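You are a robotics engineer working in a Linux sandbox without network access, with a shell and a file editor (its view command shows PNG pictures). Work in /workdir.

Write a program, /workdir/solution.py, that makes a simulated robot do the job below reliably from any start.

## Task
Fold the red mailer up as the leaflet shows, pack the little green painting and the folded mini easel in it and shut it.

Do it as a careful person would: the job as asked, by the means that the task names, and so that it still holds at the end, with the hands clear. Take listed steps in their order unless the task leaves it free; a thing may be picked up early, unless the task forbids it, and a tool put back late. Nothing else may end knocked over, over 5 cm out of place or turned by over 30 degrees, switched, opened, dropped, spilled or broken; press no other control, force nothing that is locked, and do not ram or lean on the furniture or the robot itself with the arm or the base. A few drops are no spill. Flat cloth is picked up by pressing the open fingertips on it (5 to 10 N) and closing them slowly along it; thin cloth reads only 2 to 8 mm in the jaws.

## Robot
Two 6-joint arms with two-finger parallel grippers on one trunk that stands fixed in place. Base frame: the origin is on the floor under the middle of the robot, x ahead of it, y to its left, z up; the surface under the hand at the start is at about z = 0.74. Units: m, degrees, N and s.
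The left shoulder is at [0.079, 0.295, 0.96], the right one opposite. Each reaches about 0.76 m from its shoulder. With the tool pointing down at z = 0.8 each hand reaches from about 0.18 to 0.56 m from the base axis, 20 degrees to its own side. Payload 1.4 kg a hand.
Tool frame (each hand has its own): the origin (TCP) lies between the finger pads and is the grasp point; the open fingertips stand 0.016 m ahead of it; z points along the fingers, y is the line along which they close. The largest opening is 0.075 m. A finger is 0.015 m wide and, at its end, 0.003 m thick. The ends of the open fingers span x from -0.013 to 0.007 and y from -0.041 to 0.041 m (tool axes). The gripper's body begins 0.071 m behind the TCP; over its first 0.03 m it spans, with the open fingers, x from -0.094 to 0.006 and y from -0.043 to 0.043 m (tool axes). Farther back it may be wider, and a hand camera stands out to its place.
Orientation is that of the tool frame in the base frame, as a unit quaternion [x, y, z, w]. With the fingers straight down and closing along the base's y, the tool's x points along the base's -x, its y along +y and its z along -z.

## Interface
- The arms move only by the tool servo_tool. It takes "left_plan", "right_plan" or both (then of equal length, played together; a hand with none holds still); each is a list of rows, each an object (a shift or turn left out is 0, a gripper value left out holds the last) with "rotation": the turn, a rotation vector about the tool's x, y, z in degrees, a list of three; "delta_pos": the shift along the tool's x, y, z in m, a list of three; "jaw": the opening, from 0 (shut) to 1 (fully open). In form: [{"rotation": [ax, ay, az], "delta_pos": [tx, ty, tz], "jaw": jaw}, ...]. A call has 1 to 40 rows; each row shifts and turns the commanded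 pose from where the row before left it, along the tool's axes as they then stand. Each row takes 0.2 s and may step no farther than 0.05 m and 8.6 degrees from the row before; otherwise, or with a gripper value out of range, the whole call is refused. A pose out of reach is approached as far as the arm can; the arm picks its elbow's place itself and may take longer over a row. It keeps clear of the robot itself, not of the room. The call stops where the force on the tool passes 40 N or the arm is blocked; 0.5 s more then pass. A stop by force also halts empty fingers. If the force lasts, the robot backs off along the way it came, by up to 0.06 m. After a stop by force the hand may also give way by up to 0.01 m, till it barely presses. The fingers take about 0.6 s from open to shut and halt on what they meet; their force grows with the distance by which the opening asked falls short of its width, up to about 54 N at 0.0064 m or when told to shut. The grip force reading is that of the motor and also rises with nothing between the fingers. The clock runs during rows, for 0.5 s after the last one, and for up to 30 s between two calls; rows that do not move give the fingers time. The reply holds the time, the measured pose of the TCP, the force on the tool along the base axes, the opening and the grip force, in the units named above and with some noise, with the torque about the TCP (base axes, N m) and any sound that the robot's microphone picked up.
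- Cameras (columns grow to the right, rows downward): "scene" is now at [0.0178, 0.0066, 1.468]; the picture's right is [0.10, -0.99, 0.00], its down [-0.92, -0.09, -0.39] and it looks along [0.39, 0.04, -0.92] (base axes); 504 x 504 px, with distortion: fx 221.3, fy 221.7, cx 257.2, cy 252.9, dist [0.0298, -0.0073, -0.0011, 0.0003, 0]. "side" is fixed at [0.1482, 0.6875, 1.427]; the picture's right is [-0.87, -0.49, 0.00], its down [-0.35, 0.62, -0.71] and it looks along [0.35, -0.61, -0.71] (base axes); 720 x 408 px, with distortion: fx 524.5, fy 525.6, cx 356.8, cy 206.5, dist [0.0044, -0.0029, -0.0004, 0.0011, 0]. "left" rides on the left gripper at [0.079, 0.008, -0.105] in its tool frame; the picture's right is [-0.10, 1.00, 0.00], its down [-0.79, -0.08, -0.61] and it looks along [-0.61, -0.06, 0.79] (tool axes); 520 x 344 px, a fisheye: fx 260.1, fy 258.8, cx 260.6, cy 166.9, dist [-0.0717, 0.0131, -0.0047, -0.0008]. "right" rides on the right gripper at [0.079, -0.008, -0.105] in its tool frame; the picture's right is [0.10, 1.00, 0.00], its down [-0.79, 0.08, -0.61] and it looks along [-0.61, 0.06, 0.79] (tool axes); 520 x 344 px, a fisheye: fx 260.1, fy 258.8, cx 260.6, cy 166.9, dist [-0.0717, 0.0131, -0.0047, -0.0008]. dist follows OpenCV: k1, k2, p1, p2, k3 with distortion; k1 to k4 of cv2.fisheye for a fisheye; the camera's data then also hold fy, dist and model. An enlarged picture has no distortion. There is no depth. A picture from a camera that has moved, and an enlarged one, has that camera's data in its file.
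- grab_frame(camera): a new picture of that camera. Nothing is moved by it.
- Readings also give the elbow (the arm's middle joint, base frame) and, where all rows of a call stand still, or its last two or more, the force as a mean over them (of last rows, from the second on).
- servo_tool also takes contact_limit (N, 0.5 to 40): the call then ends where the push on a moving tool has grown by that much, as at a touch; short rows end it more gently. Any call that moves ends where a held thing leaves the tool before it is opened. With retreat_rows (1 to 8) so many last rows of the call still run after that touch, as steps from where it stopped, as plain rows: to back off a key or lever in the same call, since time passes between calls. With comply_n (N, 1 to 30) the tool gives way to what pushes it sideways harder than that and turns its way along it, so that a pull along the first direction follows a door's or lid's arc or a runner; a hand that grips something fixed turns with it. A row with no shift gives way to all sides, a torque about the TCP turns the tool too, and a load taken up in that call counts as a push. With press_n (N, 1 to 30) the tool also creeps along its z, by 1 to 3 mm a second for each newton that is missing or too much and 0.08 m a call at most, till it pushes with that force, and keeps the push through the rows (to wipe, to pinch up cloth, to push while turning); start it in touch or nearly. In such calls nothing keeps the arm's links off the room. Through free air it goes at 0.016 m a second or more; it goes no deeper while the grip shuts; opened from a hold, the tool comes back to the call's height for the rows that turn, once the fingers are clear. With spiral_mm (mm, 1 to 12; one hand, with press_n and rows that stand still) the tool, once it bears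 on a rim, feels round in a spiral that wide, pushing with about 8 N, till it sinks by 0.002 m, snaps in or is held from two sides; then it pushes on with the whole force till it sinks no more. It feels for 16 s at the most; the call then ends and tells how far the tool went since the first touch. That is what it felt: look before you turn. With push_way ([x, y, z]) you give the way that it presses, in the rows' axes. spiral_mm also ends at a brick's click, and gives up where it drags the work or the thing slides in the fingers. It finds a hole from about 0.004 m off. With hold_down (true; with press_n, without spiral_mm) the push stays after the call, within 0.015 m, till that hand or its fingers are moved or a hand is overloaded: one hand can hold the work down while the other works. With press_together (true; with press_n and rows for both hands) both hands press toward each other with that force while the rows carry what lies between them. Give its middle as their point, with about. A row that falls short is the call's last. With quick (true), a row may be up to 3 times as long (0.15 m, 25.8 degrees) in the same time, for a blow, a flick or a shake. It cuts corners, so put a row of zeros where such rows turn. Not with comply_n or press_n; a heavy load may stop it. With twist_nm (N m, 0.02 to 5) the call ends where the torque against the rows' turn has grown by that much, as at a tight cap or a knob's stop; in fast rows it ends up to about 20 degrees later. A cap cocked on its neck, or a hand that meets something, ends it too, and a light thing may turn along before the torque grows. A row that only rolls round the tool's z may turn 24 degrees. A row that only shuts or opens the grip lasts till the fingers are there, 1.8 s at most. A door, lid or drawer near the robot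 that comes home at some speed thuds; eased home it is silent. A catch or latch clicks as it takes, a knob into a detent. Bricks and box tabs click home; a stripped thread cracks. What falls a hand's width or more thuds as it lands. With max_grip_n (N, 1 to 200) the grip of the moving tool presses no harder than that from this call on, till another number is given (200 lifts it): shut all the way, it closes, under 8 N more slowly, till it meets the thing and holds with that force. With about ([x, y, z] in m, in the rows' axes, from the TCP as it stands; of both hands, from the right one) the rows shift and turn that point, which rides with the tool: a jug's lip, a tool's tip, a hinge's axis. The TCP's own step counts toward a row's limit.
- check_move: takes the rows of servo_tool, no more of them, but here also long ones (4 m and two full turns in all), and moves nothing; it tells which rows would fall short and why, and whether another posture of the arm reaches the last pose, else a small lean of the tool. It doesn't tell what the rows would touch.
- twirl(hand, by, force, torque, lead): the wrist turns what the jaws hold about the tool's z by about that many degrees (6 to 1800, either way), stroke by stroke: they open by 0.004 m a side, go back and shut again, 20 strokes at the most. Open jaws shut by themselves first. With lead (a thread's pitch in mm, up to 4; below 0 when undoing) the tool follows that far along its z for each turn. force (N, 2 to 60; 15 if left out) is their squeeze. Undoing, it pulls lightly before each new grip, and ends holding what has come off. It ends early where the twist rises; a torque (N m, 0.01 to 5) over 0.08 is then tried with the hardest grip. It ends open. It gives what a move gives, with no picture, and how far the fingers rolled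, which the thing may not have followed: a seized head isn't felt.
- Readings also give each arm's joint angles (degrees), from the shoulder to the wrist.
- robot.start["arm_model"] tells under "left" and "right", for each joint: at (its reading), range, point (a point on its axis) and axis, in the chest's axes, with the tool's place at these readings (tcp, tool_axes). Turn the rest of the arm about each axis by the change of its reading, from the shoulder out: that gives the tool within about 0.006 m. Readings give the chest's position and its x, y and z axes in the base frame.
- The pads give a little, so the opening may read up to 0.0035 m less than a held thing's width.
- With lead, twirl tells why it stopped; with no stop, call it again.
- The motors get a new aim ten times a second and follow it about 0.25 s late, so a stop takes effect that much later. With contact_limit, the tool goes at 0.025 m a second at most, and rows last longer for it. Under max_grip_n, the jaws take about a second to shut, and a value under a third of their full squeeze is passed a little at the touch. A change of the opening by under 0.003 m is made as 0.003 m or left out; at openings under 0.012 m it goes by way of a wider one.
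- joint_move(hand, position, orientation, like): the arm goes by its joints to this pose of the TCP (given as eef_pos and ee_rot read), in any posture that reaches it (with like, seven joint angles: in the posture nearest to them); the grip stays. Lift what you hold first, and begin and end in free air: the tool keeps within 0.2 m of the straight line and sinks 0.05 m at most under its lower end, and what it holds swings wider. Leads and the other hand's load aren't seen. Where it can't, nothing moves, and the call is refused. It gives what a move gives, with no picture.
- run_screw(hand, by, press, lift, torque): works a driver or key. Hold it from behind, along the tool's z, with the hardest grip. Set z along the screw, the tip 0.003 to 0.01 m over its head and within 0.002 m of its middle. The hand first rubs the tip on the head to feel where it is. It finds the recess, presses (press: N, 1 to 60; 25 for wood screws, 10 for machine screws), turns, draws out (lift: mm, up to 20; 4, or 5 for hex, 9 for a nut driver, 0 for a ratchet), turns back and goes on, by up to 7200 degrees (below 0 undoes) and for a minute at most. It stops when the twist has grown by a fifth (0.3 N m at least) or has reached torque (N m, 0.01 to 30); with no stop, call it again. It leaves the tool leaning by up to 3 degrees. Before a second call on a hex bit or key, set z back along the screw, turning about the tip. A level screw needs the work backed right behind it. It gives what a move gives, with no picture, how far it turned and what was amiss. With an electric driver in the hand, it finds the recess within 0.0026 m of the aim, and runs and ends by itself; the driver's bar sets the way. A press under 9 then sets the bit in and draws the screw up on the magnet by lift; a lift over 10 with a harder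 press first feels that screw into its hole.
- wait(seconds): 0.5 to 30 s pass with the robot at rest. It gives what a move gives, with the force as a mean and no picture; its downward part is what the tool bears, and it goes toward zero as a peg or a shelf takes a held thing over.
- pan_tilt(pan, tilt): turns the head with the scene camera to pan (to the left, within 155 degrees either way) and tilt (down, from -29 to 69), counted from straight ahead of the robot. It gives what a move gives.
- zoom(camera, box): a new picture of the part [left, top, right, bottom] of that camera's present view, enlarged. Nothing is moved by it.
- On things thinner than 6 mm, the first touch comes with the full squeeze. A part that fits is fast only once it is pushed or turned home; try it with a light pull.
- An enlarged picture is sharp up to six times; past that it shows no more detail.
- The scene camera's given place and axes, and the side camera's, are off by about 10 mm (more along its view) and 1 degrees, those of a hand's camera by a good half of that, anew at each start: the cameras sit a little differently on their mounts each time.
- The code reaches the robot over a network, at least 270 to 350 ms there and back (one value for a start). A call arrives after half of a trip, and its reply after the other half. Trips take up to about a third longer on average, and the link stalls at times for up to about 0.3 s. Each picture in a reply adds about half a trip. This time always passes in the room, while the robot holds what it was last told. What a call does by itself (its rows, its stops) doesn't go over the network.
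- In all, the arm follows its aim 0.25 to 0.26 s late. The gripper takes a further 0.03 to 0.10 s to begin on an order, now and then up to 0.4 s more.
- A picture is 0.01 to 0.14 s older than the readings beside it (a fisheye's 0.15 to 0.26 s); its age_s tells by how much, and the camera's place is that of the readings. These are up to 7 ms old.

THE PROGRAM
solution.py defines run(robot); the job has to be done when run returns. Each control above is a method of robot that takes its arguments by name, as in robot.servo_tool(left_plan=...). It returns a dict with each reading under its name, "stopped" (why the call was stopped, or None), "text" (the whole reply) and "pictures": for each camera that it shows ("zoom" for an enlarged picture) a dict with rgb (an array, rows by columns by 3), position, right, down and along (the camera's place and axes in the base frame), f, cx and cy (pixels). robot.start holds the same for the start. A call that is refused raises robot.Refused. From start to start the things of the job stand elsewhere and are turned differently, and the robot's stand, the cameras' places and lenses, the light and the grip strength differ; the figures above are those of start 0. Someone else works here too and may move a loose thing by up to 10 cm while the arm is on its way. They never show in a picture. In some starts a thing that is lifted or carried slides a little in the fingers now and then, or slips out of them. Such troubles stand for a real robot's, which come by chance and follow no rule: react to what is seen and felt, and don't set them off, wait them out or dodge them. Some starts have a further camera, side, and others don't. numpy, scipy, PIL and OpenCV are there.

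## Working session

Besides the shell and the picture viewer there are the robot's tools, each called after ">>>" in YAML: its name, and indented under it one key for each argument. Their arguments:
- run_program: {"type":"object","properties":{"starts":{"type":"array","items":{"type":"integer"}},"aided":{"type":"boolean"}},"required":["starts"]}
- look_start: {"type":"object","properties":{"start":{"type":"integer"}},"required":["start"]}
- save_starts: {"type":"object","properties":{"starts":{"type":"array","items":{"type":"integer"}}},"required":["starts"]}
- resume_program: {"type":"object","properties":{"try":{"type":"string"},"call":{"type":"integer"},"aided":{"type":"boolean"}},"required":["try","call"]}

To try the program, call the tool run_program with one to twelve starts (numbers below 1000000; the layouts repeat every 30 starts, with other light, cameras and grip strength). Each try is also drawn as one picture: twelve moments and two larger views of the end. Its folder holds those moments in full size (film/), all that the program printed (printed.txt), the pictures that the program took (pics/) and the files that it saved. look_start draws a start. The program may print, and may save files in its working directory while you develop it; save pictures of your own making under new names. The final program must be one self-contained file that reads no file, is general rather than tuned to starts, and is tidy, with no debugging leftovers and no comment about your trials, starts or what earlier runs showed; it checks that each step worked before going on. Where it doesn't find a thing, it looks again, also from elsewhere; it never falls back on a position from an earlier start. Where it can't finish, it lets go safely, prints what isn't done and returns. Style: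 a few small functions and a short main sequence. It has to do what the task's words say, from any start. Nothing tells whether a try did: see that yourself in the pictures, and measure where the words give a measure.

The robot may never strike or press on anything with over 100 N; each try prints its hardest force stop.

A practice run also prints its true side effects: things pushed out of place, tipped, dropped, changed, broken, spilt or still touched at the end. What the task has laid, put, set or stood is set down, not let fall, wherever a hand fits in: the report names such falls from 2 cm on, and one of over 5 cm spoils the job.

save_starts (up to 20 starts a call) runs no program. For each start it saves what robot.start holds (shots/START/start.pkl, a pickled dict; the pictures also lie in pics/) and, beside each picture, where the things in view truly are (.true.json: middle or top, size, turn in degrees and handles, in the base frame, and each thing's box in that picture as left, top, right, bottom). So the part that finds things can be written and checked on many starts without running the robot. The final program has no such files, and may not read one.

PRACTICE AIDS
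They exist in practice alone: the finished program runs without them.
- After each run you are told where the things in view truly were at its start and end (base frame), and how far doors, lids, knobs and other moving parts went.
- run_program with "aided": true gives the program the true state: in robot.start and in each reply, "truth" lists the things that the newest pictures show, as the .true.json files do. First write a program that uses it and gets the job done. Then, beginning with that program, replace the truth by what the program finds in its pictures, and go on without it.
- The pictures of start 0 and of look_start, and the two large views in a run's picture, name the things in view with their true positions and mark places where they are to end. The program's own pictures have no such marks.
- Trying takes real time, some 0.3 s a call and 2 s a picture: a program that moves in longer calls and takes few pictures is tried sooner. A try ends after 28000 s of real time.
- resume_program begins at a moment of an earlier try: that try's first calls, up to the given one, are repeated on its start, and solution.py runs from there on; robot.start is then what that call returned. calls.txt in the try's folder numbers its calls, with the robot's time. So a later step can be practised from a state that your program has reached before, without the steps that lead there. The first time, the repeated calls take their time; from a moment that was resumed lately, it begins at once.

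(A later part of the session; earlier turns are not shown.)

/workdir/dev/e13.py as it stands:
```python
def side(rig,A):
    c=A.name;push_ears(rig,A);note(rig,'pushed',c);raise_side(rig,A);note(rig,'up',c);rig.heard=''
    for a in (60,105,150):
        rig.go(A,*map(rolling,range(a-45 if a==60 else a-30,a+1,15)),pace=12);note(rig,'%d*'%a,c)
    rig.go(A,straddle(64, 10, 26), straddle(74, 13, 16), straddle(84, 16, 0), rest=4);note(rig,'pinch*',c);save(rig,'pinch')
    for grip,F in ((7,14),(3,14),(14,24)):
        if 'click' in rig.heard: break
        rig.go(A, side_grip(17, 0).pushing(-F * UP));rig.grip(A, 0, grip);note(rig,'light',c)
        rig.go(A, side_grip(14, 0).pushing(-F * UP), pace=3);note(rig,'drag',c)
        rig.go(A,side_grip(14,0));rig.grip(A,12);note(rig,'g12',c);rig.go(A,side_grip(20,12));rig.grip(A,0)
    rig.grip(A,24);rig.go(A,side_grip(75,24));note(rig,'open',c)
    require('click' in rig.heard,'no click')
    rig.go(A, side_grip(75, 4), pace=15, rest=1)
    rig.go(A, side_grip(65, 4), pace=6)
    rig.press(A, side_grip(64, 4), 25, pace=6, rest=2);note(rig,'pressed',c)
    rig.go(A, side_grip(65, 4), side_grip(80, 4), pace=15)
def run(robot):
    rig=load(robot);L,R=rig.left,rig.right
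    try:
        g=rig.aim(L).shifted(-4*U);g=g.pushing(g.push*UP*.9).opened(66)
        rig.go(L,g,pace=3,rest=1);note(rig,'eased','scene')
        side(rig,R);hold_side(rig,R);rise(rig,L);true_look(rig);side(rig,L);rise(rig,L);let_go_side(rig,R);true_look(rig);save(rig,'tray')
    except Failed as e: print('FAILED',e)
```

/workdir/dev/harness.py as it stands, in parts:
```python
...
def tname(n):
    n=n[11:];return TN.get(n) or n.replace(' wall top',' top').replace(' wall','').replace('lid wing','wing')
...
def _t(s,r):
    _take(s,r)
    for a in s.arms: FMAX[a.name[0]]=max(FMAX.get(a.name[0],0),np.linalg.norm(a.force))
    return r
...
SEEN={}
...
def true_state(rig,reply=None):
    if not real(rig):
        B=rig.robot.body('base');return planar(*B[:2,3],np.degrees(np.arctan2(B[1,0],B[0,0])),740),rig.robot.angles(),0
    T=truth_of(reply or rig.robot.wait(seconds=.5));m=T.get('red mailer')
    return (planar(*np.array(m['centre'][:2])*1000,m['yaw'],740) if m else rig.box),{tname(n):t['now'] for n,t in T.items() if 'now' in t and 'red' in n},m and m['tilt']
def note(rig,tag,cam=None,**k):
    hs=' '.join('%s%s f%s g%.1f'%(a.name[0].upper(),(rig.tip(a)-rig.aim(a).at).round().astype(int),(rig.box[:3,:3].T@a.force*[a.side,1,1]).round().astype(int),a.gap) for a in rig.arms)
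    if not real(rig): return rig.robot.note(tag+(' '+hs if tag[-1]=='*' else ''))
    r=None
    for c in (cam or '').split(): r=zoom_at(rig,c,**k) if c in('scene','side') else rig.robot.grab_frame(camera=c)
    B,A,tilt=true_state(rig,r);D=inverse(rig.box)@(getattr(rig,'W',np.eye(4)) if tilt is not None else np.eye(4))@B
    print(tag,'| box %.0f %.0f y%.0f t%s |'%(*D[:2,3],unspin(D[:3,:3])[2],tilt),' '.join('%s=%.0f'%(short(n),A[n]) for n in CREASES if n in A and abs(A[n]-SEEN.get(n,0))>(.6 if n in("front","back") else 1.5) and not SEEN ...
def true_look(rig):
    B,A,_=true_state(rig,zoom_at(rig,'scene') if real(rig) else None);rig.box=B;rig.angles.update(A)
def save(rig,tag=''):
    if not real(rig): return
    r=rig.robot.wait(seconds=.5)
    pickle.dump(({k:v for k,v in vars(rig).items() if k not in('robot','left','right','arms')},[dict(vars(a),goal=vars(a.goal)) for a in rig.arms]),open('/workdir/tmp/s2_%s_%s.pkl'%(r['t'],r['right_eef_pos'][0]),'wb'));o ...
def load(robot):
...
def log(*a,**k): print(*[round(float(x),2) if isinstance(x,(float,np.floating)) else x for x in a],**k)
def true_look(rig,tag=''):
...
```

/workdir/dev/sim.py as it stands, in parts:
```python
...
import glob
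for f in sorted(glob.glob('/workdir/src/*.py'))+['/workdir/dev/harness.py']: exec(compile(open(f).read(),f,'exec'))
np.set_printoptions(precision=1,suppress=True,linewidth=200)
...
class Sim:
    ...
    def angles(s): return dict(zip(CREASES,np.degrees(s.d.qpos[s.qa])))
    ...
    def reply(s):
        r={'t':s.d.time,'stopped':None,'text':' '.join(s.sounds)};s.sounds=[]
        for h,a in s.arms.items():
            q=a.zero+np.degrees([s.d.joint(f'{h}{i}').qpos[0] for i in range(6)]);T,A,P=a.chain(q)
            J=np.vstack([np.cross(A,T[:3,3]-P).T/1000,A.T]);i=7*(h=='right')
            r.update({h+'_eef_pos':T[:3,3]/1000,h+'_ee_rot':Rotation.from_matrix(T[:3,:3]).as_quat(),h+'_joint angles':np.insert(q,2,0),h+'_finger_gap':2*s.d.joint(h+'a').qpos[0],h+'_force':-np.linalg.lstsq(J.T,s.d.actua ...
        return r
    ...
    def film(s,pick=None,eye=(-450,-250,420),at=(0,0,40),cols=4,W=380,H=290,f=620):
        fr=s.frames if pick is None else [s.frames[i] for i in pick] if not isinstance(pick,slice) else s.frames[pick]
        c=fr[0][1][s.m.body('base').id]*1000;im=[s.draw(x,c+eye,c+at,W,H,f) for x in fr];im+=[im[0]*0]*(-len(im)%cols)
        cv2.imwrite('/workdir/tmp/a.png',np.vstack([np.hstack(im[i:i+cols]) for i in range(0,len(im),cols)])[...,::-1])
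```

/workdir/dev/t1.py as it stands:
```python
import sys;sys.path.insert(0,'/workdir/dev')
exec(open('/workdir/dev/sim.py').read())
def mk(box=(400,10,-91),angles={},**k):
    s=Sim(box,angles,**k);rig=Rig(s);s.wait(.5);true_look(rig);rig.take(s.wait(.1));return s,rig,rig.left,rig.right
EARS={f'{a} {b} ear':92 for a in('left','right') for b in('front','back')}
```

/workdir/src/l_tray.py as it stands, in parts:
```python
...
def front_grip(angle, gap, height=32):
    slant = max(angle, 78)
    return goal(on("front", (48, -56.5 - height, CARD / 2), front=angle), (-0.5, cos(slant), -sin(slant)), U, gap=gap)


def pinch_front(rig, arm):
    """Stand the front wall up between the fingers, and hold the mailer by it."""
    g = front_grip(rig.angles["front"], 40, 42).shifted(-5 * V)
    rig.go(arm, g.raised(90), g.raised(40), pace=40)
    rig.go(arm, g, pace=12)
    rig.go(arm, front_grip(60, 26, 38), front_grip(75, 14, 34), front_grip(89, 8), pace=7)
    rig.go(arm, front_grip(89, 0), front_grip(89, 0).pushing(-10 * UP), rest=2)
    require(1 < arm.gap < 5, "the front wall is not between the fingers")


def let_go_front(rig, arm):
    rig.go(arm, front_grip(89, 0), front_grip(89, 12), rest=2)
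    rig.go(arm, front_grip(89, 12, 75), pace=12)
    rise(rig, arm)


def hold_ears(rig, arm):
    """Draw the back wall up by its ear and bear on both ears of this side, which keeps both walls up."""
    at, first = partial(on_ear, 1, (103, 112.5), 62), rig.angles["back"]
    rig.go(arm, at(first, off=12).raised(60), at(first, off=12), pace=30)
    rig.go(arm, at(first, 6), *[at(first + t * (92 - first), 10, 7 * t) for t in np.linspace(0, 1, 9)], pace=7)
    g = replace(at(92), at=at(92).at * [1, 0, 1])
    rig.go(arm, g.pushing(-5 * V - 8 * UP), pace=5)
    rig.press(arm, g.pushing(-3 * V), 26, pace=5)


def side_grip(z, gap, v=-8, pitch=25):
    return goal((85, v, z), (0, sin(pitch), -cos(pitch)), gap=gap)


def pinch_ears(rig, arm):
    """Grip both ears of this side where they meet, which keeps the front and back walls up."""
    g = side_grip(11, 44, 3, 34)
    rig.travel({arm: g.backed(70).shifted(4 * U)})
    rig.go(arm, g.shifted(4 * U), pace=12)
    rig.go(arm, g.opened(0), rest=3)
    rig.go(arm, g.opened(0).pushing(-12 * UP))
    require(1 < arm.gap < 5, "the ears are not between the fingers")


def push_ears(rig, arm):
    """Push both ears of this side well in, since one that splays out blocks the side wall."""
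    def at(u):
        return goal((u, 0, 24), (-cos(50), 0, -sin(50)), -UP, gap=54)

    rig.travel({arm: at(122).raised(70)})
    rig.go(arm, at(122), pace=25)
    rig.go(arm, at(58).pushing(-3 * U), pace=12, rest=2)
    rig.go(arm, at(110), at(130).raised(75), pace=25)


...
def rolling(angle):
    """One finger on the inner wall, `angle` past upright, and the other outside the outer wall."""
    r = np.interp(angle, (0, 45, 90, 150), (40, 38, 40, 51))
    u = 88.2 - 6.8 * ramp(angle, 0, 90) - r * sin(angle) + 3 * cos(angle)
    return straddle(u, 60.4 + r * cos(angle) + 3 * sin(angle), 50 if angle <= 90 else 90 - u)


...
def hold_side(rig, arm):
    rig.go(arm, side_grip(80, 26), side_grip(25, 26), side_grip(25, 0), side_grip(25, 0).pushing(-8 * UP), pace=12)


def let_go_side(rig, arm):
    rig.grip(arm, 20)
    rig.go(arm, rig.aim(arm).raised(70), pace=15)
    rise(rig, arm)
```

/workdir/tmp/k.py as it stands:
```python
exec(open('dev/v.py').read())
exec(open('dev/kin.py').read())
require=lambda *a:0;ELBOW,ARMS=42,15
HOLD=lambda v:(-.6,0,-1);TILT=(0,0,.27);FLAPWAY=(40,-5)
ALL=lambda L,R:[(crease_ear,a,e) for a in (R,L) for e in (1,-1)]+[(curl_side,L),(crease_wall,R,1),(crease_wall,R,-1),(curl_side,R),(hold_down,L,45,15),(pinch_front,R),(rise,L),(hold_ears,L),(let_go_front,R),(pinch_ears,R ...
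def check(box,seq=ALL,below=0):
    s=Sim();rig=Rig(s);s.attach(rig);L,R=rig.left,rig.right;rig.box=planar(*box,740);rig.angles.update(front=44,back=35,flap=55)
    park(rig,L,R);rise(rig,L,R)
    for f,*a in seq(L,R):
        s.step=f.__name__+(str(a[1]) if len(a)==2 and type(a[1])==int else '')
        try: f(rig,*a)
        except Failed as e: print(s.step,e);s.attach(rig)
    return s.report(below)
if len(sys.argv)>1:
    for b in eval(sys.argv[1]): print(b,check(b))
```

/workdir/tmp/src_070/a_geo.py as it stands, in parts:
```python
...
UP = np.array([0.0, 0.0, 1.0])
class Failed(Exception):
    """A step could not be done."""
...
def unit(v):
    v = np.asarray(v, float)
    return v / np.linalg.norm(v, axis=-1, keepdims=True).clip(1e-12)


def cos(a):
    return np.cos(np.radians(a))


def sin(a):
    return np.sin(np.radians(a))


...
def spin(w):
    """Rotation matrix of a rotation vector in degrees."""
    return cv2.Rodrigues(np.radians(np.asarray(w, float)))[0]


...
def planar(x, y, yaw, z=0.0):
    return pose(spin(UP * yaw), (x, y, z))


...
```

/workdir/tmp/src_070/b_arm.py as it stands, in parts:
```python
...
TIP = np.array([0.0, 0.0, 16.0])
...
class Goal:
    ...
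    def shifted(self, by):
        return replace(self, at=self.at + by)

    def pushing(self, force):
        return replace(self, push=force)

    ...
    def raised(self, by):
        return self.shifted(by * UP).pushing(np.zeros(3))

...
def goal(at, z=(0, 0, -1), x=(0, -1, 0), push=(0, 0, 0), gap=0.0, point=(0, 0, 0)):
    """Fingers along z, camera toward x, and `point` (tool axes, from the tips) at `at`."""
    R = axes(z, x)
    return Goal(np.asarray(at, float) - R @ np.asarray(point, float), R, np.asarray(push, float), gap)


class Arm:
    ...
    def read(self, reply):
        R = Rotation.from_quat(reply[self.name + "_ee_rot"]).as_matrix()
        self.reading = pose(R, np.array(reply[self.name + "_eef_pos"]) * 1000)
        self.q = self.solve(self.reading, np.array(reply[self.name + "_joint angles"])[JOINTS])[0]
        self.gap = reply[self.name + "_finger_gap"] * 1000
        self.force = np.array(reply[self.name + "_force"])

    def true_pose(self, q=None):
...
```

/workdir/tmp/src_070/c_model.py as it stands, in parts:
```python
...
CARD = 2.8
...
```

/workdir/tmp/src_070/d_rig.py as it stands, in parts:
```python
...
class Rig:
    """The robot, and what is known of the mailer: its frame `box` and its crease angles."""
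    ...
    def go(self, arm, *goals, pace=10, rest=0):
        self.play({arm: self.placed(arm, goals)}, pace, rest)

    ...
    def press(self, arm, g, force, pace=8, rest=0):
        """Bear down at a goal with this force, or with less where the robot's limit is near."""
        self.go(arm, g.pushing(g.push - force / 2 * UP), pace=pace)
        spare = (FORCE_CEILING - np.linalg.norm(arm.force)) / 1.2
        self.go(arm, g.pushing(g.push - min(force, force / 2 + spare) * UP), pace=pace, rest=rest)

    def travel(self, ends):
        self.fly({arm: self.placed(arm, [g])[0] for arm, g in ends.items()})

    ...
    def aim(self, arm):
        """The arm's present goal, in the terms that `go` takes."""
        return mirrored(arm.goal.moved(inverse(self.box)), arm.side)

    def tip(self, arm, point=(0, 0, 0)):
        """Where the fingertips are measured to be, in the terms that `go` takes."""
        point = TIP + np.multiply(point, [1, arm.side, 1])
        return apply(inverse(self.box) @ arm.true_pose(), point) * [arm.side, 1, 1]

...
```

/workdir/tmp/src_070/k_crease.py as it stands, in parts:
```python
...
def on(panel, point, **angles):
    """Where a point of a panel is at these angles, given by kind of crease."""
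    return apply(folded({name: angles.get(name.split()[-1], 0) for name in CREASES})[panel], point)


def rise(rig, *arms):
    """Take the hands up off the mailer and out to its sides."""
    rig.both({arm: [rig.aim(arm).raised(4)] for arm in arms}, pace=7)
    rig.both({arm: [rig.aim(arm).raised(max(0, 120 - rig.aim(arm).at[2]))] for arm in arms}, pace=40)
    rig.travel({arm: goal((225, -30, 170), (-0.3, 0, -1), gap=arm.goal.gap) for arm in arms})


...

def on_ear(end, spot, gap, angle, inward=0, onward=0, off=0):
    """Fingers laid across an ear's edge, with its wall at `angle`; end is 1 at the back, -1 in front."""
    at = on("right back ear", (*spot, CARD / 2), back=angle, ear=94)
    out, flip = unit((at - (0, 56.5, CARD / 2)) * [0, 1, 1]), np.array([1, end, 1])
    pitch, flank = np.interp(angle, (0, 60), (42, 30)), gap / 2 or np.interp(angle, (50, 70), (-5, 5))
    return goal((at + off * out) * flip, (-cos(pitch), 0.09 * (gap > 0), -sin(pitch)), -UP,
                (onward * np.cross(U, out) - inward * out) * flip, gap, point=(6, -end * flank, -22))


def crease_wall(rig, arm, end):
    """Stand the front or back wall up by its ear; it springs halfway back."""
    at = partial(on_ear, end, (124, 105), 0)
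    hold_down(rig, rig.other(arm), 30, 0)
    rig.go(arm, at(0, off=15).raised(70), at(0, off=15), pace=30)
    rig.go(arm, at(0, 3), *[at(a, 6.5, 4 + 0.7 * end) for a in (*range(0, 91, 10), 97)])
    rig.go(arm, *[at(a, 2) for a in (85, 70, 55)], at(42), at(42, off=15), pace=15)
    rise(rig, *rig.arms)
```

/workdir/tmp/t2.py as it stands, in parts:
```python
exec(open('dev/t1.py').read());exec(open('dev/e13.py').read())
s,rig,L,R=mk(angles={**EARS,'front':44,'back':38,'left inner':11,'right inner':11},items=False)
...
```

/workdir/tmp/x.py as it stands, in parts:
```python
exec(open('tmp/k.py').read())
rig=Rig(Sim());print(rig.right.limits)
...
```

View /workdir/tmp/a.png

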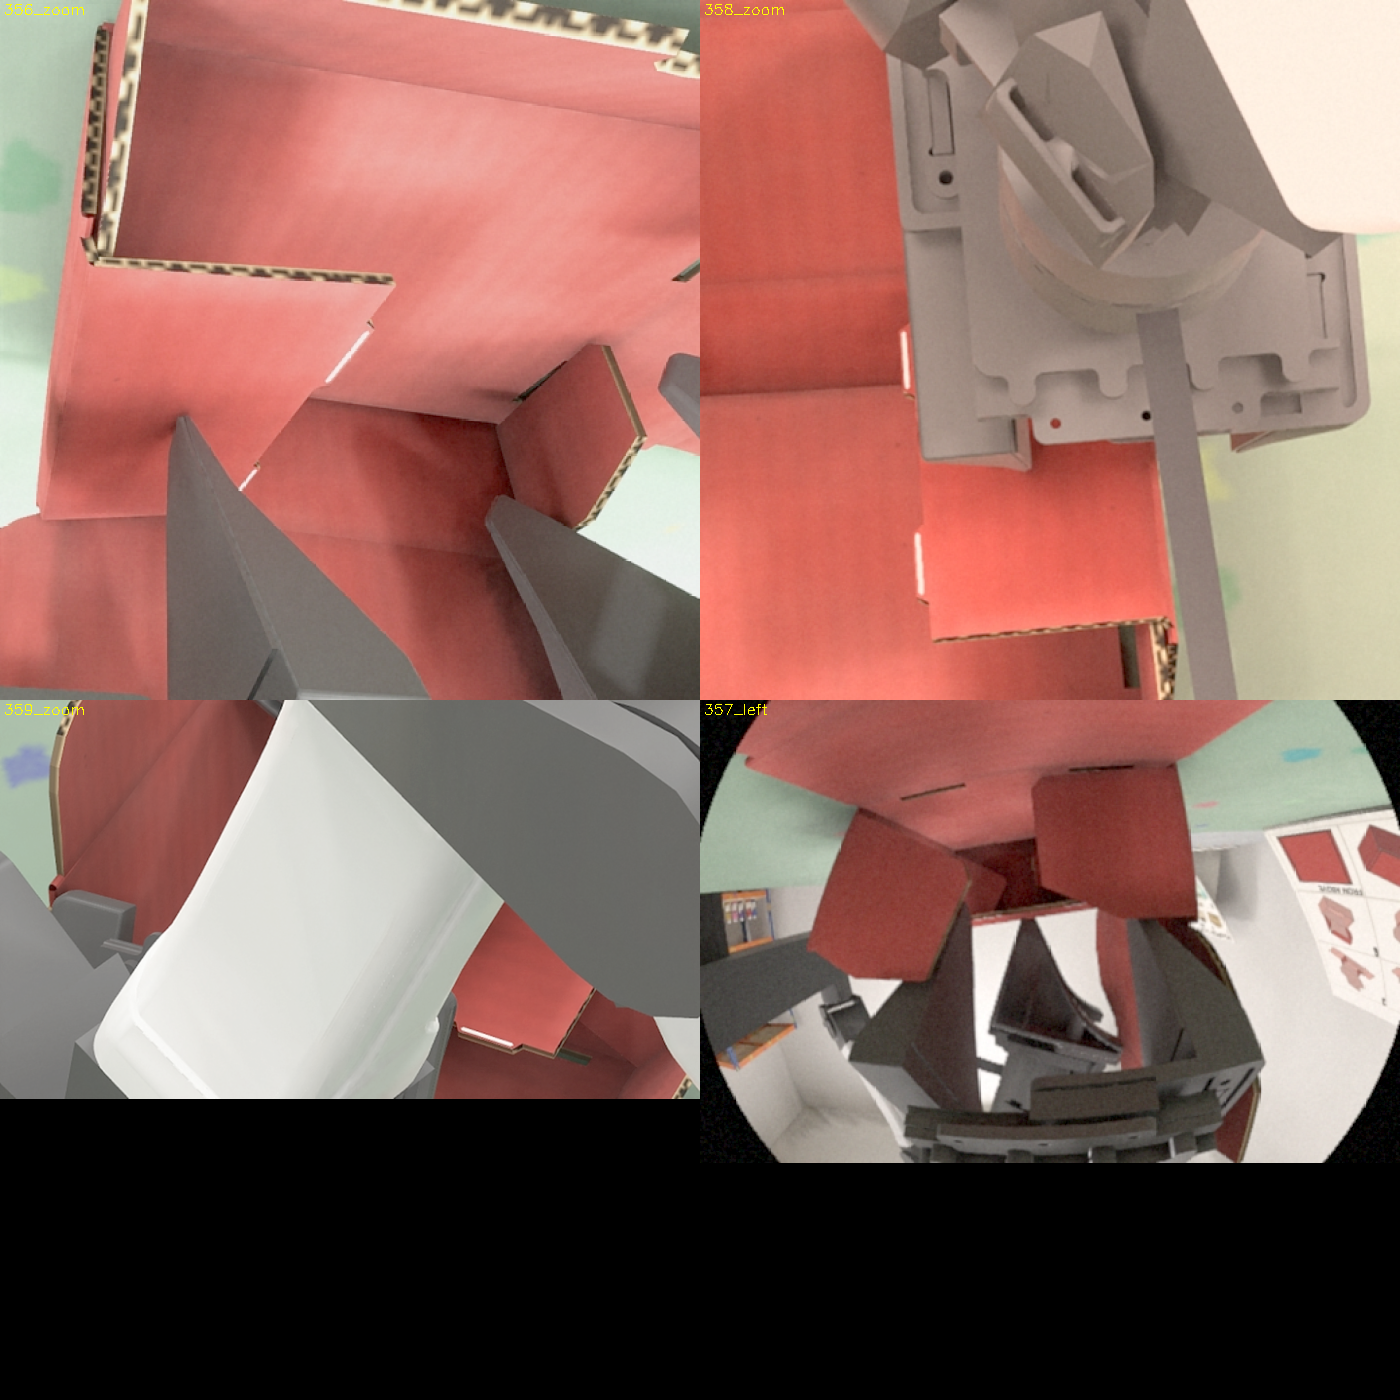

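```bash
cd /workdir; python3 - <<'E'
s=open('src/l_tray.py').read()
a=s.index('def hold_ears');b=s.index('def side_grip')
s=s[:a]+'''def hold_ears(rig, arm):
    """Draw the back wall up by its ear and bear on both ears of this side, which keeps both walls up."""
    at, first = partial(on_ear, 1, (103, 112.5), 73), rig.angles["back"]
    rig.travel({arm: at(first, off=12).raised(60)})
    rig.go(arm, at(first, off=12), pace=30)
    rig.go(arm, at(first, 6), *[at(first + t * (92 - first), 10, 7 * t) for t in np.linspace(0, 1, 9)], pace=7)
    rig.press(arm, at(92).shifted(-4 * V).pushing(-3 * V), 26, pace=5)


def ease_back(rig, arm, by):
    """Shift the hand on the ears backward: a back wall that leans in is in the way of the side wall's top."""
    start = rig.tip(arm)[1]
    rig.go(arm, rig.aim(arm).pushing(rig.aim(arm).push * UP))
    for _ in range(10):
        if (rig.tip(arm)[1] - start) / by > 0.8:
            break
        rig.go(arm, rig.aim(arm).shifted(1.2 * np.sign(by) * V))


'''+s[b:]
a=s.index('def pinch_ears');b=s.index('def push_ears');s=s[:a]+s[b:]
s=s.replace('front_grip(89','front_grip(88')
open('src/l_tray.py','w').write(s)
s=open('src/k_crease.py').read()
s=s.replace("0.09 * (gap > 0)","0.17 * (gap > 0)")
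open('src/k_crease.py','w').write(s)
s=open('dev/harness.py').read()
s=s.replace("""    return (planar(*np.array(m['centre'][:2])*1000,m['yaw'],740) if m else rig.box),{tname(n):t['now'] for n,t in T.items() if 'now' in t and 'red' in n},m and m['tilt']""",
"""    A={tname(n):t['now'] for n,t in T.items() if 'now' in t and 'red' in n}
    for w in ('front','back'):
        e=T.get('red mailer right %s ear'%w) or T.get('red mailer left %s ear'%w)
        if w not in A and e:
            x=np.array(e['axis']);x=x*np.sign(x[2]) if abs(x[2])>.1 else None
            if x is not None: A[w]=np.degrees(np.arctan2(x[2],x@rig.box[:3,1]*(1 if w=='back' else -1)))
    return (planar(*np.array(m['centre'][:2])*1000,m['yaw'],740) if m else rig.box),A,m and m['tilt']""")
s=s.replace("for a in s.arms: FMAX","for a in s.arms: a.moment=np.array(r.get(a.name+'_moment',[0,0,0]))*1000;FMAX")
s=s.replace("'%s%s f%s g%.1f'%(","'%s%s f%s g%.1f m%.0f'%(").replace(".round().astype(int),a.gap) for a in rig.arms)",".round().astype(int),a.gap,rig.box[:3,0]@getattr(a,'moment',UP)) for a in rig.arms)")
open('dev/harness.py','w').write(s)
s=open('dev/e13.py').read()
a=s.index('def run')
s=s[:a]+'''def run(robot):
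    rig=load(robot);L,R=rig.left,rig.right
    try:
        rig.go(R,front_grip(88,20,120),pace=30);rig.go(R,front_grip(88,20),front_grip(88,0),front_grip(88,0).pushing(-10*UP),rest=2)
        rise(rig,L);true_look(rig);hold_ears(rig,L);note(rig,'hold','left');let_go_front(rig,R);note(rig,'let go','left')
        ease_back(rig,L,2.5);note(rig,'eased','left');true_look(rig)
        side(rig,R);hold_side(rig,R);rise(rig,L);true_look(rig);side(rig,L);rise(rig,L);let_go_side(rig,R);true_look(rig);save(rig,'tray')
    except Failed as e: print('FAILED',e)
'''
s=s.replace("rig.heard=''\n","rig.heard='';require(SEEN['front']>80,'front fell')\n")
open('dev/e13.py','w').write(s)
s=open('tmp/k.py').read()
s=s.replace("(pinch_ears,R),(rise,L),(raise_side,L),(roll_side,L),(seat_side,L),(hold_side,L),(let_go_side,R),(raise_side,R),(roll_side,R),(seat_side,R),(rise,R),(let_go_side,L)","(push_ears,R),(raise_side,R),(roll_side,R),(seat_side,R),(hold_side,R),(rise,L),(push_ears,L),(raise_side,L),(roll_side,L),(seat_side,L),(rise,L),(let_go_side,R)")
open('tmp/k.py','w').write(s)
E
python3 tmp/k.py "[(380,0,-90),(430,0,-90),(420,10,-86),(400,-10,-94)]"; ./mk2 dev/e13.py
```

```text
(380, 0, -90) roll_side.arms=-7(-67,-7,38)
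(430, 0, -90) roll_side.arms=-2(-67,-7,37)
(420, 10, -86) roll_side.arms=-3(-67,-7,38)
(400, -10, -94) roll_side.arms=-4(-67,-7,38)
```

```bash
cd /workdir; sed -i 's/50 if angle <= 90 else 90 - u)/50 if angle <= 90 else 90 - u, 25, 5 * ramp(angle, 165, 120))/' src/l_tray.py; python3 tmp/k.py "[(380,0,-90)]"; ./mk2 dev/e13.py
```

```text
(380, 0, -90) 
```

>>> resume_program:
  try: "070_start5"
  call: 275
  aided: true

```text
start 5: the program ran to its end; ended at 715 s after 32 calls; force stops 0; side effects: mailer is still touched; mailer right inner is still touched; picture: runs/085_start5/film.png
truly, at the start (base frame, m): red mailer middle [0.384, 0.215, 0.741], turned -75.0 degrees; little green painting middle [0.294, -0.011, 0.748], turned -44.0 degrees; red mailer inside top [0.388, 0.216, 0.743], turned -75.0 degrees; folded mini easel middle [0.467, -0.094, 0.749], turned -11.0 degrees; red mailer front wall middle [0.302, 0.192, 0.741], turned to 0.0 degrees (shut 90.0, open 0.0); red mailer left front ear middle [0.274, 0.299, 0.741], turned to -0.0 degrees (shut 90.0, open 0.0); red mailer left outer wall middle [0.353, 0.329, 0.741], turned to -0.0 degrees (shut 90.0, open 0.0); red mailer right front ear middle [0.332, 0.087, 0.741], turned to -0.0 degrees (shut 90.0, open 0.0); red mailer left wall top middle [0.344, 0.361, 0.741], turned to 0.0 degrees (shut 90.0, open 0.0); red mailer back wall middle [0.468, 0.238, 0.741], turned to -0.0 degrees (shut 90.0, open 0.0); red mailer right outer wall middle [0.416, 0.101, 0.741], turned to -0.0 degrees (shut 90.0, open 0.0); red mailer left back ear middle [0.437, 0.344, 0.741], turned to 0.0 degrees (shut 90.0, open 0.0); red mailer left inner wall middle [0.336, 0.392, 0.741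], turned to 0.0 degrees (shut 90.0, open 0.0); red mailer right wall top middle [0.424, 0.07, 0.741], turned to 0.0 degrees (shut 90.0, open 0.0); red mailer right back ear middle [0.495, 0.132, 0.741], turned to 0.0 degrees (shut 90.0, open 0.0); poured clock face middle [0.565, -0.585, 0.788], turned -90.0 degrees
truly, at the end (base frame, m): red mailer middle [0.419, 0.056, 0.747], turned -89.0 degrees; little green painting middle [0.41, -0.409, 0.748], turned -108.0 degrees; red mailer inside top [0.423, 0.056, 0.749], turned -89.0 degrees; folded mini easel middle [0.402, -0.32, 0.749], turned -94.0 degrees; red mailer right inner wall middle [0.422, -0.078, 0.832], turned to 21.8 degrees (shut 90.0, open 0.0); red mailer left front ear middle [0.357, 0.15, 0.778], turned to 70.9 degrees (shut 90.0, open 0.0); red mailer right wall top middle [0.422, -0.072, 0.801], turned to 10.2 degrees (shut 90.0, open 0.0); red mailer front wall middle [0.342, 0.056, 0.767], turned to 43.4 degrees (shut 90.0, open 0.0); red mailer left outer wall middle [0.417, 0.174, 0.741], turned to 3.8 degrees (shut 90.0, open 0.0); red mailer left back ear middle [0.477, 0.153, 0.778], turned to 71.0 degrees (shut 90.0, open 0.0); red mailer right outer wall middle [0.422, -0.051, 0.776], turned to 45.3 degrees (shut 90.0, open 0.0); red mailer left wall top middle [0.416, 0.207, 0.742], turned to 2.1 degrees (shut 90.0, open 0.0); red mailer back wall middle [0.497, 0.059, 0.768], turned to 45.5 degrees (shut 90.0, open 0.0); red mailer right front ear middle [0.361, -0.033, 0.79], turned to 76.6 degrees (shut 90.0, open 0.0); red mailer right back ear middle [0.48, -0.024, 0.79], turned to 90.7 degrees (shut 90.0, open 0.0); red mailer left inner wall middle [0.415, 0.238, 0.748],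 turned to 10.5 degrees (shut 90.0, open 0.0)
truly, parts that move: red mailer front wall turns from 90 (shut) to 0 (open) degrees: 0 at the start, 0 to 88.7 on the way, 43.4 at the end; red mailer left front ear turns from 90 (shut) to 0 (open) degrees: -0 at the start, -0 to 90.5 on the way, 70.9 at the end; red mailer left outer wall turns from 90 (shut) to 0 (open) degrees: -0 at the start, -0 to 3.8 on the way, 3.8 at the end; red mailer right front ear turns from 90 (shut) to 0 (open) degrees: -0 at the start, -0 to 119.6 on the way, 76.6 at the end; red mailer left wall top turns from 90 (shut) to 0 (open) degrees: 0 at the start, 0 to 2.1 on the way, 2.1 at the end; red mailer back wall turns from 90 (shut) to 0 (open) degrees: -0 at the start, -0 to 92.4 on the way, 45.5 at the end; red mailer right outer wall turns from 90 (shut) to 0 (open) degrees: -0 at the start, -0.1 to 45.5 on the way, 45.3 at the end; red mailer left back ear turns from 90 (shut) to 0 (open) degrees: 0 at the start, 0 to 81.8 on the way, 71 at the end
 | box 0 0 y-0 t0 | back=47 lbe=73 | g 2.4 61.5 f 16 20
hold | box 0 0 y0 t0 | front=87 back=91 lid=-2 rfe=75 rbe=91 lfe=88 lbe=66 lt=2 li=10 | R[ 1 -2 -4] f[ 1  0 11] g2.4 m10 L[ 4 -2 -8] f[ 1 -2 17] g70.6 m779
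let go | box 3 6 y4 t1 | front=51 back=92 lfe=71 lo=2 | R[ 2  2 -1] f[ 0 -1  0] g12.2 m10 L[ 4 -3 -9] f[ 1 -1 16] g70.6 m669
eased | box 3 6 y4 t1 | back=90 | R[ 2  1 -2] f[0 0 1] g12.2 m20 L[ 5 -1 -9] f[ 0 -4 17] g70.4 m609
 | box 3 6 y4 t1 | lbe=66 lfe=71 back=90 front=51 | g 12.2 70.4 f 12 18
pushed | box 0 0 y0 t0 | front=44 rfe=77 rt=2 | R[-1  4  1] f[ 0  0 -1] g55.1 m-1 L[ 4  1 -9] f[ 1 -3 18] g70.4 m639
up | box -51 -3 y-4 t4 | back=46 ro=45 rt=10 ri=22 lbe=71 lo=4 | R[-3 -2 -2] f[ 0  1 -1] g50.2 m-11 L[ 29 -20 -39] f[0 0 2] g70.6 m71
FAILED front fell
```

```bash
cd /workdir; python3 - <<'E'
s=open('src/k_crease.py').read()
s=s.replace("0.17 * (gap > 0), -sin(pitch)), -UP,","0.15 * (gap > 0), -sin(pitch)), (sin(pitch), 0, -cos(pitch)),")
open('src/k_crease.py','w').write(s)
s=open('src/b_arm.py').read()
s=s.replace('''        self.force = np.array(reply[self.name + "_force"])
''','''        self.force, self.moment = np.array(reply[self.name + "_force"]), np.array(reply[self.name + "_moment"]) * 1000
''')
open('src/b_arm.py','w').write(s)
s=open('dev/sim.py').read()
s=s.replace("h+'_force':-np.linalg.lstsq(J.T,s.d.actuator_force[i:i+6],rcond=1e-3)[0][:3]}","h+'_force':-np.linalg.lstsq(J.T,s.d.actuator_force[i:i+6],rcond=1e-3)[0][:3],h+'_moment':-np.linalg.lstsq(J.T,s.d.actuator_force[i:i+6],rcond=1e-3)[0][3:]}")
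open('dev/sim.py','w').write(s)
s=open('src/l_tray.py').read()
s=s.replace('''    rig.press(arm, at(92).shifted(-4 * V).pushing(-3 * V), 26, pace=5)
''','''    rig.press(arm, at(92).shifted(-4 * V).pushing(-3 * V), 26, pace=5)
    for _ in range(4):
        off = load_centre(rig, arm)
        log('off', off)
        if abs(off) < 10:
            return
        g = rig.aim(arm)
        rig.go(arm, replace(g, R=spin(U * np.clip(off / 9, -3.5, 3.5)) @ g.R), pace=4, rest=1)
    raise Failed("the fingers do not bear on both ears")


def load_centre(rig, arm):
    """How far behind the middle of the hand its downward push acts."""
    lever = rig.box[:3, 0] @ arm.moment / max(arm.force[2], 8)
    return lever + rig.tip(arm, -TIP)[1] - rig.tip(arm, (6, 0, -22))[1]
''')
open('src/l_tray.py','w').write(s)
E
grep -n "_force" dev/kin.py dev/mock.py tmp/k.py | head; 
```

```text
dev/kin.py:15:            r.update({h+'_eef_pos':T[:3,3]/1000,h+'_ee_rot':Rotation.from_matrix(T[:3,:3]).as_quat(),h+'_joint angles':np.insert(q,2,0),h+'_finger_gap':a.goal.gap/1000,h+'_force':np.zeros(3)})
```

```bash
cd /workdir; python3 - <<'E'
s=open('src/l_tray.py').read()
s=s.replace('''    lever = rig.box[:3, 0] @ arm.moment / max(arm.force[2], 8)
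    return lever + rig.tip(arm, -TIP)[1] - rig.tip(arm, (6, 0, -22))[1]
''','''    return rig.box[:3, 0] @ arm.moment / max(arm.force[2], 8)
''')
open('src/l_tray.py','w').write(s)
s=open('dev/kin.py').read()
s=s.replace("h+'_force':np.zeros(3)","h+'_force':np.zeros(3),h+'_moment':np.zeros(3)")
open('dev/kin.py','w').write(s)
s=open('dev/e13.py').read()
s=s.replace("note(rig,'let go','left')","note(rig,'let go','left');require(SEEN['front']>80,'fell')")
open('dev/e13.py','w').write(s)
E
python3 tmp/k.py "[(380,0,-90),(430,0,-90)]" | grep -v off; ./mk2 dev/e13.py
```

```text
Traceback (most recent call last):
  File "/workdir/tmp/k.py", line 15, in <module>
    for b in eval(sys.argv[1]): print(b,check(b))
                                        ~~~~~^^^
  File "/workdir/tmp/k.py", line 11, in check
    try: f(rig,*a)
         ~^^^^^^^^
  File "/workdir/src/l_tray.py", line 35, in hold_ears
    log('off', off)
    ^^^
NameError: name 'log' is not defined
```

>>> resume_program:
  try: "070_start5"
  call: 275
  aided: true

```text
start 5: the program ran to its end; ended at 678 s after 15 calls; force stops 0; side effects: mailer front is still touched; mailer left front ear is still touched; mailer left back ear is still touched; picture: runs/086_start5/film.png
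truly, at the start (base frame, m): red mailer middle [0.384, 0.215, 0.741], turned -75.0 degrees; little green painting middle [0.294, -0.011, 0.748], turned -44.0 degrees; red mailer inside top [0.388, 0.216, 0.743], turned -75.0 degrees; folded mini easel middle [0.467, -0.094, 0.749], turned -11.0 degrees; red mailer front wall middle [0.302, 0.192, 0.741], turned to 0.0 degrees (shut 90.0, open 0.0); red mailer left front ear middle [0.274, 0.299, 0.741], turned to -0.0 degrees (shut 90.0, open 0.0); red mailer left outer wall middle [0.353, 0.329, 0.741], turned to -0.0 degrees (shut 90.0, open 0.0); red mailer right front ear middle [0.332, 0.087, 0.741], turned to -0.0 degrees (shut 90.0, open 0.0); red mailer left wall top middle [0.344, 0.361, 0.741], turned to 0.0 degrees (shut 90.0, open 0.0); red mailer back wall middle [0.468, 0.238, 0.741], turned to -0.0 degrees (shut 90.0, open 0.0); red mailer right outer wall middle [0.416, 0.101, 0.741], turned to -0.0 degrees (shut 90.0, open 0.0); red mailer left back ear middle [0.437, 0.344, 0.741], turned to 0.0 degrees (shut 90.0, open 0.0); red mailer left inner wall middle [0.336, 0.392, 0.741], turned to 0.0 degrees (shut 90.0, open 0.0); red mailer right wall top middle [0.424, 0.07, 0.741], turned to 0.0 degrees (shut 90.0, open 0.0); red mailer right back ear middle [0.495, 0.132, 0.741], turned to 0.0 degrees (shut 90.0, open 0.0); poured clock face middle [0.565, -0.585, 0.788], turned -90.0 degrees
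truly, at the end (base frame, m): red mailer middle [0.417, 0.01, 0.742], turned -87.0 degrees; little green painting middle [0.41, -0.409, 0.748], turned -108.0 degrees; red mailer inside top [0.421, 0.011, 0.743], turned -87.0 degrees; folded mini easel middle [0.402, -0.32, 0.749], turned -94.0 degrees; red mailer right front ear middle [0.389, -0.083, 0.771], turned to 74.8 degrees (shut 90.0, open 0.0); red mailer left back ear middle [0.476, 0.119, 0.772], turned to 36.7 degrees (shut 90.0, open 0.0); red mailer left front ear middle [0.379, 0.096, 0.771], turned to 84.3 degrees (shut 90.0, open 0.0); red mailer front wall middle [0.359, 0.007, 0.771], turned to 87.8 degrees (shut 90.0, open 0.0); red mailer left outer wall middle [0.41, 0.128, 0.742], turned to 0.3 degrees (shut 90.0, open 0.0); red mailer left wall top middle [0.408, 0.161, 0.742], turned to 2.1 degrees (shut 90.0, open 0.0); red mailer right outer wall middle [0.424, -0.107, 0.742], turned to 0.1 degrees (shut 90.0, open 0.0); red mailer back wall middle [0.494, 0.015, 0.763], turned to 46.1 degrees (shut 90.0, open 0.0); red mailer left inner wall middle [0.406, 0.192, 0.748], turned to 10.5 degrees (shut 90.0, open 0.0); red mailer right back ear middle [0.48, -0.071, 0.779], turned to 90.8 degrees (shut 90.0, open 0.0); red mailer right wall top middle [0.426, -0.14, 0.742], turned to 1.6 degrees (shut 90.0, open 0.0); red mailer left lid wing middle [0.548, 0.117, 0.824], turned to -1.4 degrees (shut 90.0, open 0.0)
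truly, parts that move: red mailer front wall turns from 90 (shut) to 0 (open) degrees: 0 at the start, 0 to 88.7 on the way, 87.8 at the end; red mailer left front ear turns from 90 (shut) to 0 (open) degrees: -0 at the start, -0 to 92 on the way, 84.3 at the end; red mailer left outer wall turns from 90 (shut) to 0 (open) degrees: -0 at the start, -0 to 0.6 on the way, 0.3 at the end; red mailer right front ear turns from 90 (shut) to 0 (open) degrees: -0 at the start, -0 to 74.8 on the way, 74.8 at the end; red mailer left wall top turns from 90 (shut) to 0 (open) degrees: 0 at the start, 0 to 2.1 on the way, 2.1 at the end; red mailer back wall turns from 90 (shut) to 0 (open) degrees: -0 at the start, -0 to 92.4 on the way, 46.1 at the end; red mailer right outer wall turns from 90 (shut) to 0 (open) degrees: -0 at the start, -0 to 0.1 on the way, 0.1 at the end; red mailer left back ear turns from 90 (shut) to 0 (open) degrees: 0 at the start, 0 to 81.8 on the way, 36.7 at the end
 | box 0 0 y-0 t0 | back=47 lbe=73 | g 2.4 61.5 f 16 20
off -44.41
off -36.67
off -35.85
off -37.26
FAILED the fingers do not bear on both ears
```

```bash
cd /workdir; python3 - <<'E'
s=open('src/k_crease.py').read()
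a=s.index('def on_ear');b=s.index('def crease_wall')
s=s[:a]+'''def on_ear(end, spot, gap, angle, inward=0, onward=0, off=0):
    """The fingers' slanting edge laid level across an ear whose wall is at `angle`; end is 1 at the back."""
    at = on("right back ear", (*spot, CARD / 2), back=angle, ear=94)
    out, flip = unit((at - (0, 56.5, CARD / 2)) * [0, 1, 1]), np.array([1, end, 1])
    along = -cos(44), 0.1 * (gap > 0), -sin(44)
    return goal((at + off * out) * flip, along, UP, (onward * np.cross(U, out) - inward * out) * flip, gap,
                point=(-21, end * gap / 2, -17))


'''+s[b:]
s=s.replace("    rig.go(arm, at(0, off=15).raised(70), at(0, off=15), pace=30)","    rig.travel({arm: at(0, off=15).raised(70)})\n    rig.go(arm, at(0, off=15), pace=30)")
open('src/k_crease.py','w').write(s)
s=open('tmp/k.py').read()
s=s.replace("def check(","log=lambda *a:0\ndef check(")
open('tmp/k.py','w').write(s)
E
python3 tmp/k.py "[(380,0,-90),(430,0,-90),(430,10,-85),(380,-10,-95)]"
cat > tmp/t2.py <<'E'
exec(open('dev/t1.py').read());exec(open('dev/e13.py').read())
s,rig,L,R=mk(angles={**EARS,'left inner':11,'right inner':11},items=False,mu=.7)
rise(rig,L,R)
go=Rig.go
def g2(r,a,*g,**k):
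    go(r,a,*g,**k)
    if len(g)>5: s.note('..*')
Rig.go=g2
for f,*a in [(crease_wall,L,1),(crease_wall,L,-1),(hold_down,L,45,15),(pinch_front,R),(rise,L),(hold_ears,L),(let_go_front,R),(ease_back,L,2.5),(push_ears,R),(raise_side,R)]:
    try: f(rig,*a)
    except Failed as e: print(e)
    true_look(rig);s.note(f.__name__,f in(hold_ears,push_ears));print(L.q)
s.film()
E
python3 tmp/t2.py | cut -c1-290
```

```text
crease_wall-1 the right hand cannot reach [263. -55. 863.]
hold_ears the left hand cannot reach [447.  52. 861.]
(380, 0, -90) 
hold_ears the left hand cannot reach [474.  52. 800.]
(430, 0, -90) crease_wall-1.rJ7=-2(55,-117,52) rise.lJ7=-4(-51,66,96) hold_ears.lJ7=-4(-51,65,60)
hold_ears the left hand cannot reach [492.  68. 861.]
(430, 10, -85) 
crease_wall-1 the right hand cannot reach [259. -55. 863.]
(380, -10, -95) crease_wall1.rJ7=-2(65,12,30) rise.lJ7=-4(-52,1,92) hold_ears.lJ7=-3(-82,-23,10)
..*: box 397 11 -0 y-89 t0 rfe=92 rbe=92 ri=11 lfe=92 lbe=92 li=11 :: L.a0|left_back_ear=12 L.b0|left_back_ear=8 R.a0|base=23 R.b0|base=23
crease_wall: box 397 11 -0 y-89 t0 rfe=92 rbe=92 ri=11 lfe=92 lbe=92 li=11 :: R.a0|base=13 R.b0|base=14
[ 2.1 20.2 94.8 64.6 73.3  1.2]
..*: box 401 12 -0 y-92 t0 rfe=92 rbe=92 ri=11 lfe=92 lbe=92 li=11 :: !leftJ6=6 L.b0|left_front_ear=25 R.a0|base=44 R.b0|base=44
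crease_wall: box 400 12 -0 y-92 t0 rfe=92 rbe=92 ri=11 lfe=92 lbe=92 li=11 :: !leftJ6=2 R.a0|base=13 R.b0|base=12
[ 2.  16.9 99.2 62.9 73.3  3.4]
hold_down: box 400 12 -0 y-92 t0 rfe=92 rbe=92 ri=11 lfe=92 lbe=92 li=11 :: L.a0|base=15 L.b0|base=14
[ 26.7  40.7 104.3  19.6  60.3 -60.8]
the front wall is not between the fingers
pinch_front: box 401 12 -0 y-92 t0 rfe=92 rbe=92 ri=11 lfe=92 lbe=92 li=11 :: L.a0|base=15 L.b0|base=15 R.a0|front=1 R.a0|table=31
[ 26.6  40.7 104.3  19.5  60.2 -60.7]
rise: box 400 12 -0 y-92 t0 rfe=92 rbe=92 ri=11 lfe=92 lbe=92 li=11 :: L.a0|base=13 L.b0|base=13
[ 1.8 21.1 93.6 65.3 73.3 -0. ]
..*: box 346 -6 -0 y-73 t0 rfe=92 rbe=92 ri=11 lfe=92 lbe=91 li=11 :: !leftJ6=5 L.a3|left_inner=8 L.b0|left_back_ear=3 L.b3|table=13
off -90.65
off 301.93
off -284.31
off 301.93
the fingers do not bear on both ears
hold_ears: box 336 -11 -0 y-69 t0 rfe=92 rbe=92 ri=11 lfe=92 lbe=92 li=11 :: !leftJ6=5 L.b0|left_back_ear=7
[ 13.   36.8 126.9   7.4  58.2 116.3]
let_go_front: box 336 -11 -0 y-69 t0 rfe=92 rbe=92 ri=11 lfe=92 lbe=92 li=11 :: 
[ 13.   36.8 126.9   7.4  58.2 116.3]
ease_back: box 336 -11 -0 y-69 t0 rfe=92 rbe=92 ri=11 lfe=92 lbe=92 li=11 :: !leftJ6=5
[ 13.   36.8 126.9   6.   58.9 116.6]
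push_ears: box 336 -11 -0 y-69 t0 rfe=92 rbe=92 ri=11 lfe=92 lbe=92 li=11 :: 
[ 13.   36.7 126.8   6.   58.9 116.6]
the right hand cannot reach [ 411. -232.  831.]
raise_side: box 336 -11 -0 y-69 t0 rfe=92 rbe=92 ri=11 lfe=92 lbe=92 li=11 :: 
[ 13.   36.7 126.8   6.   58.9 116.6]
```

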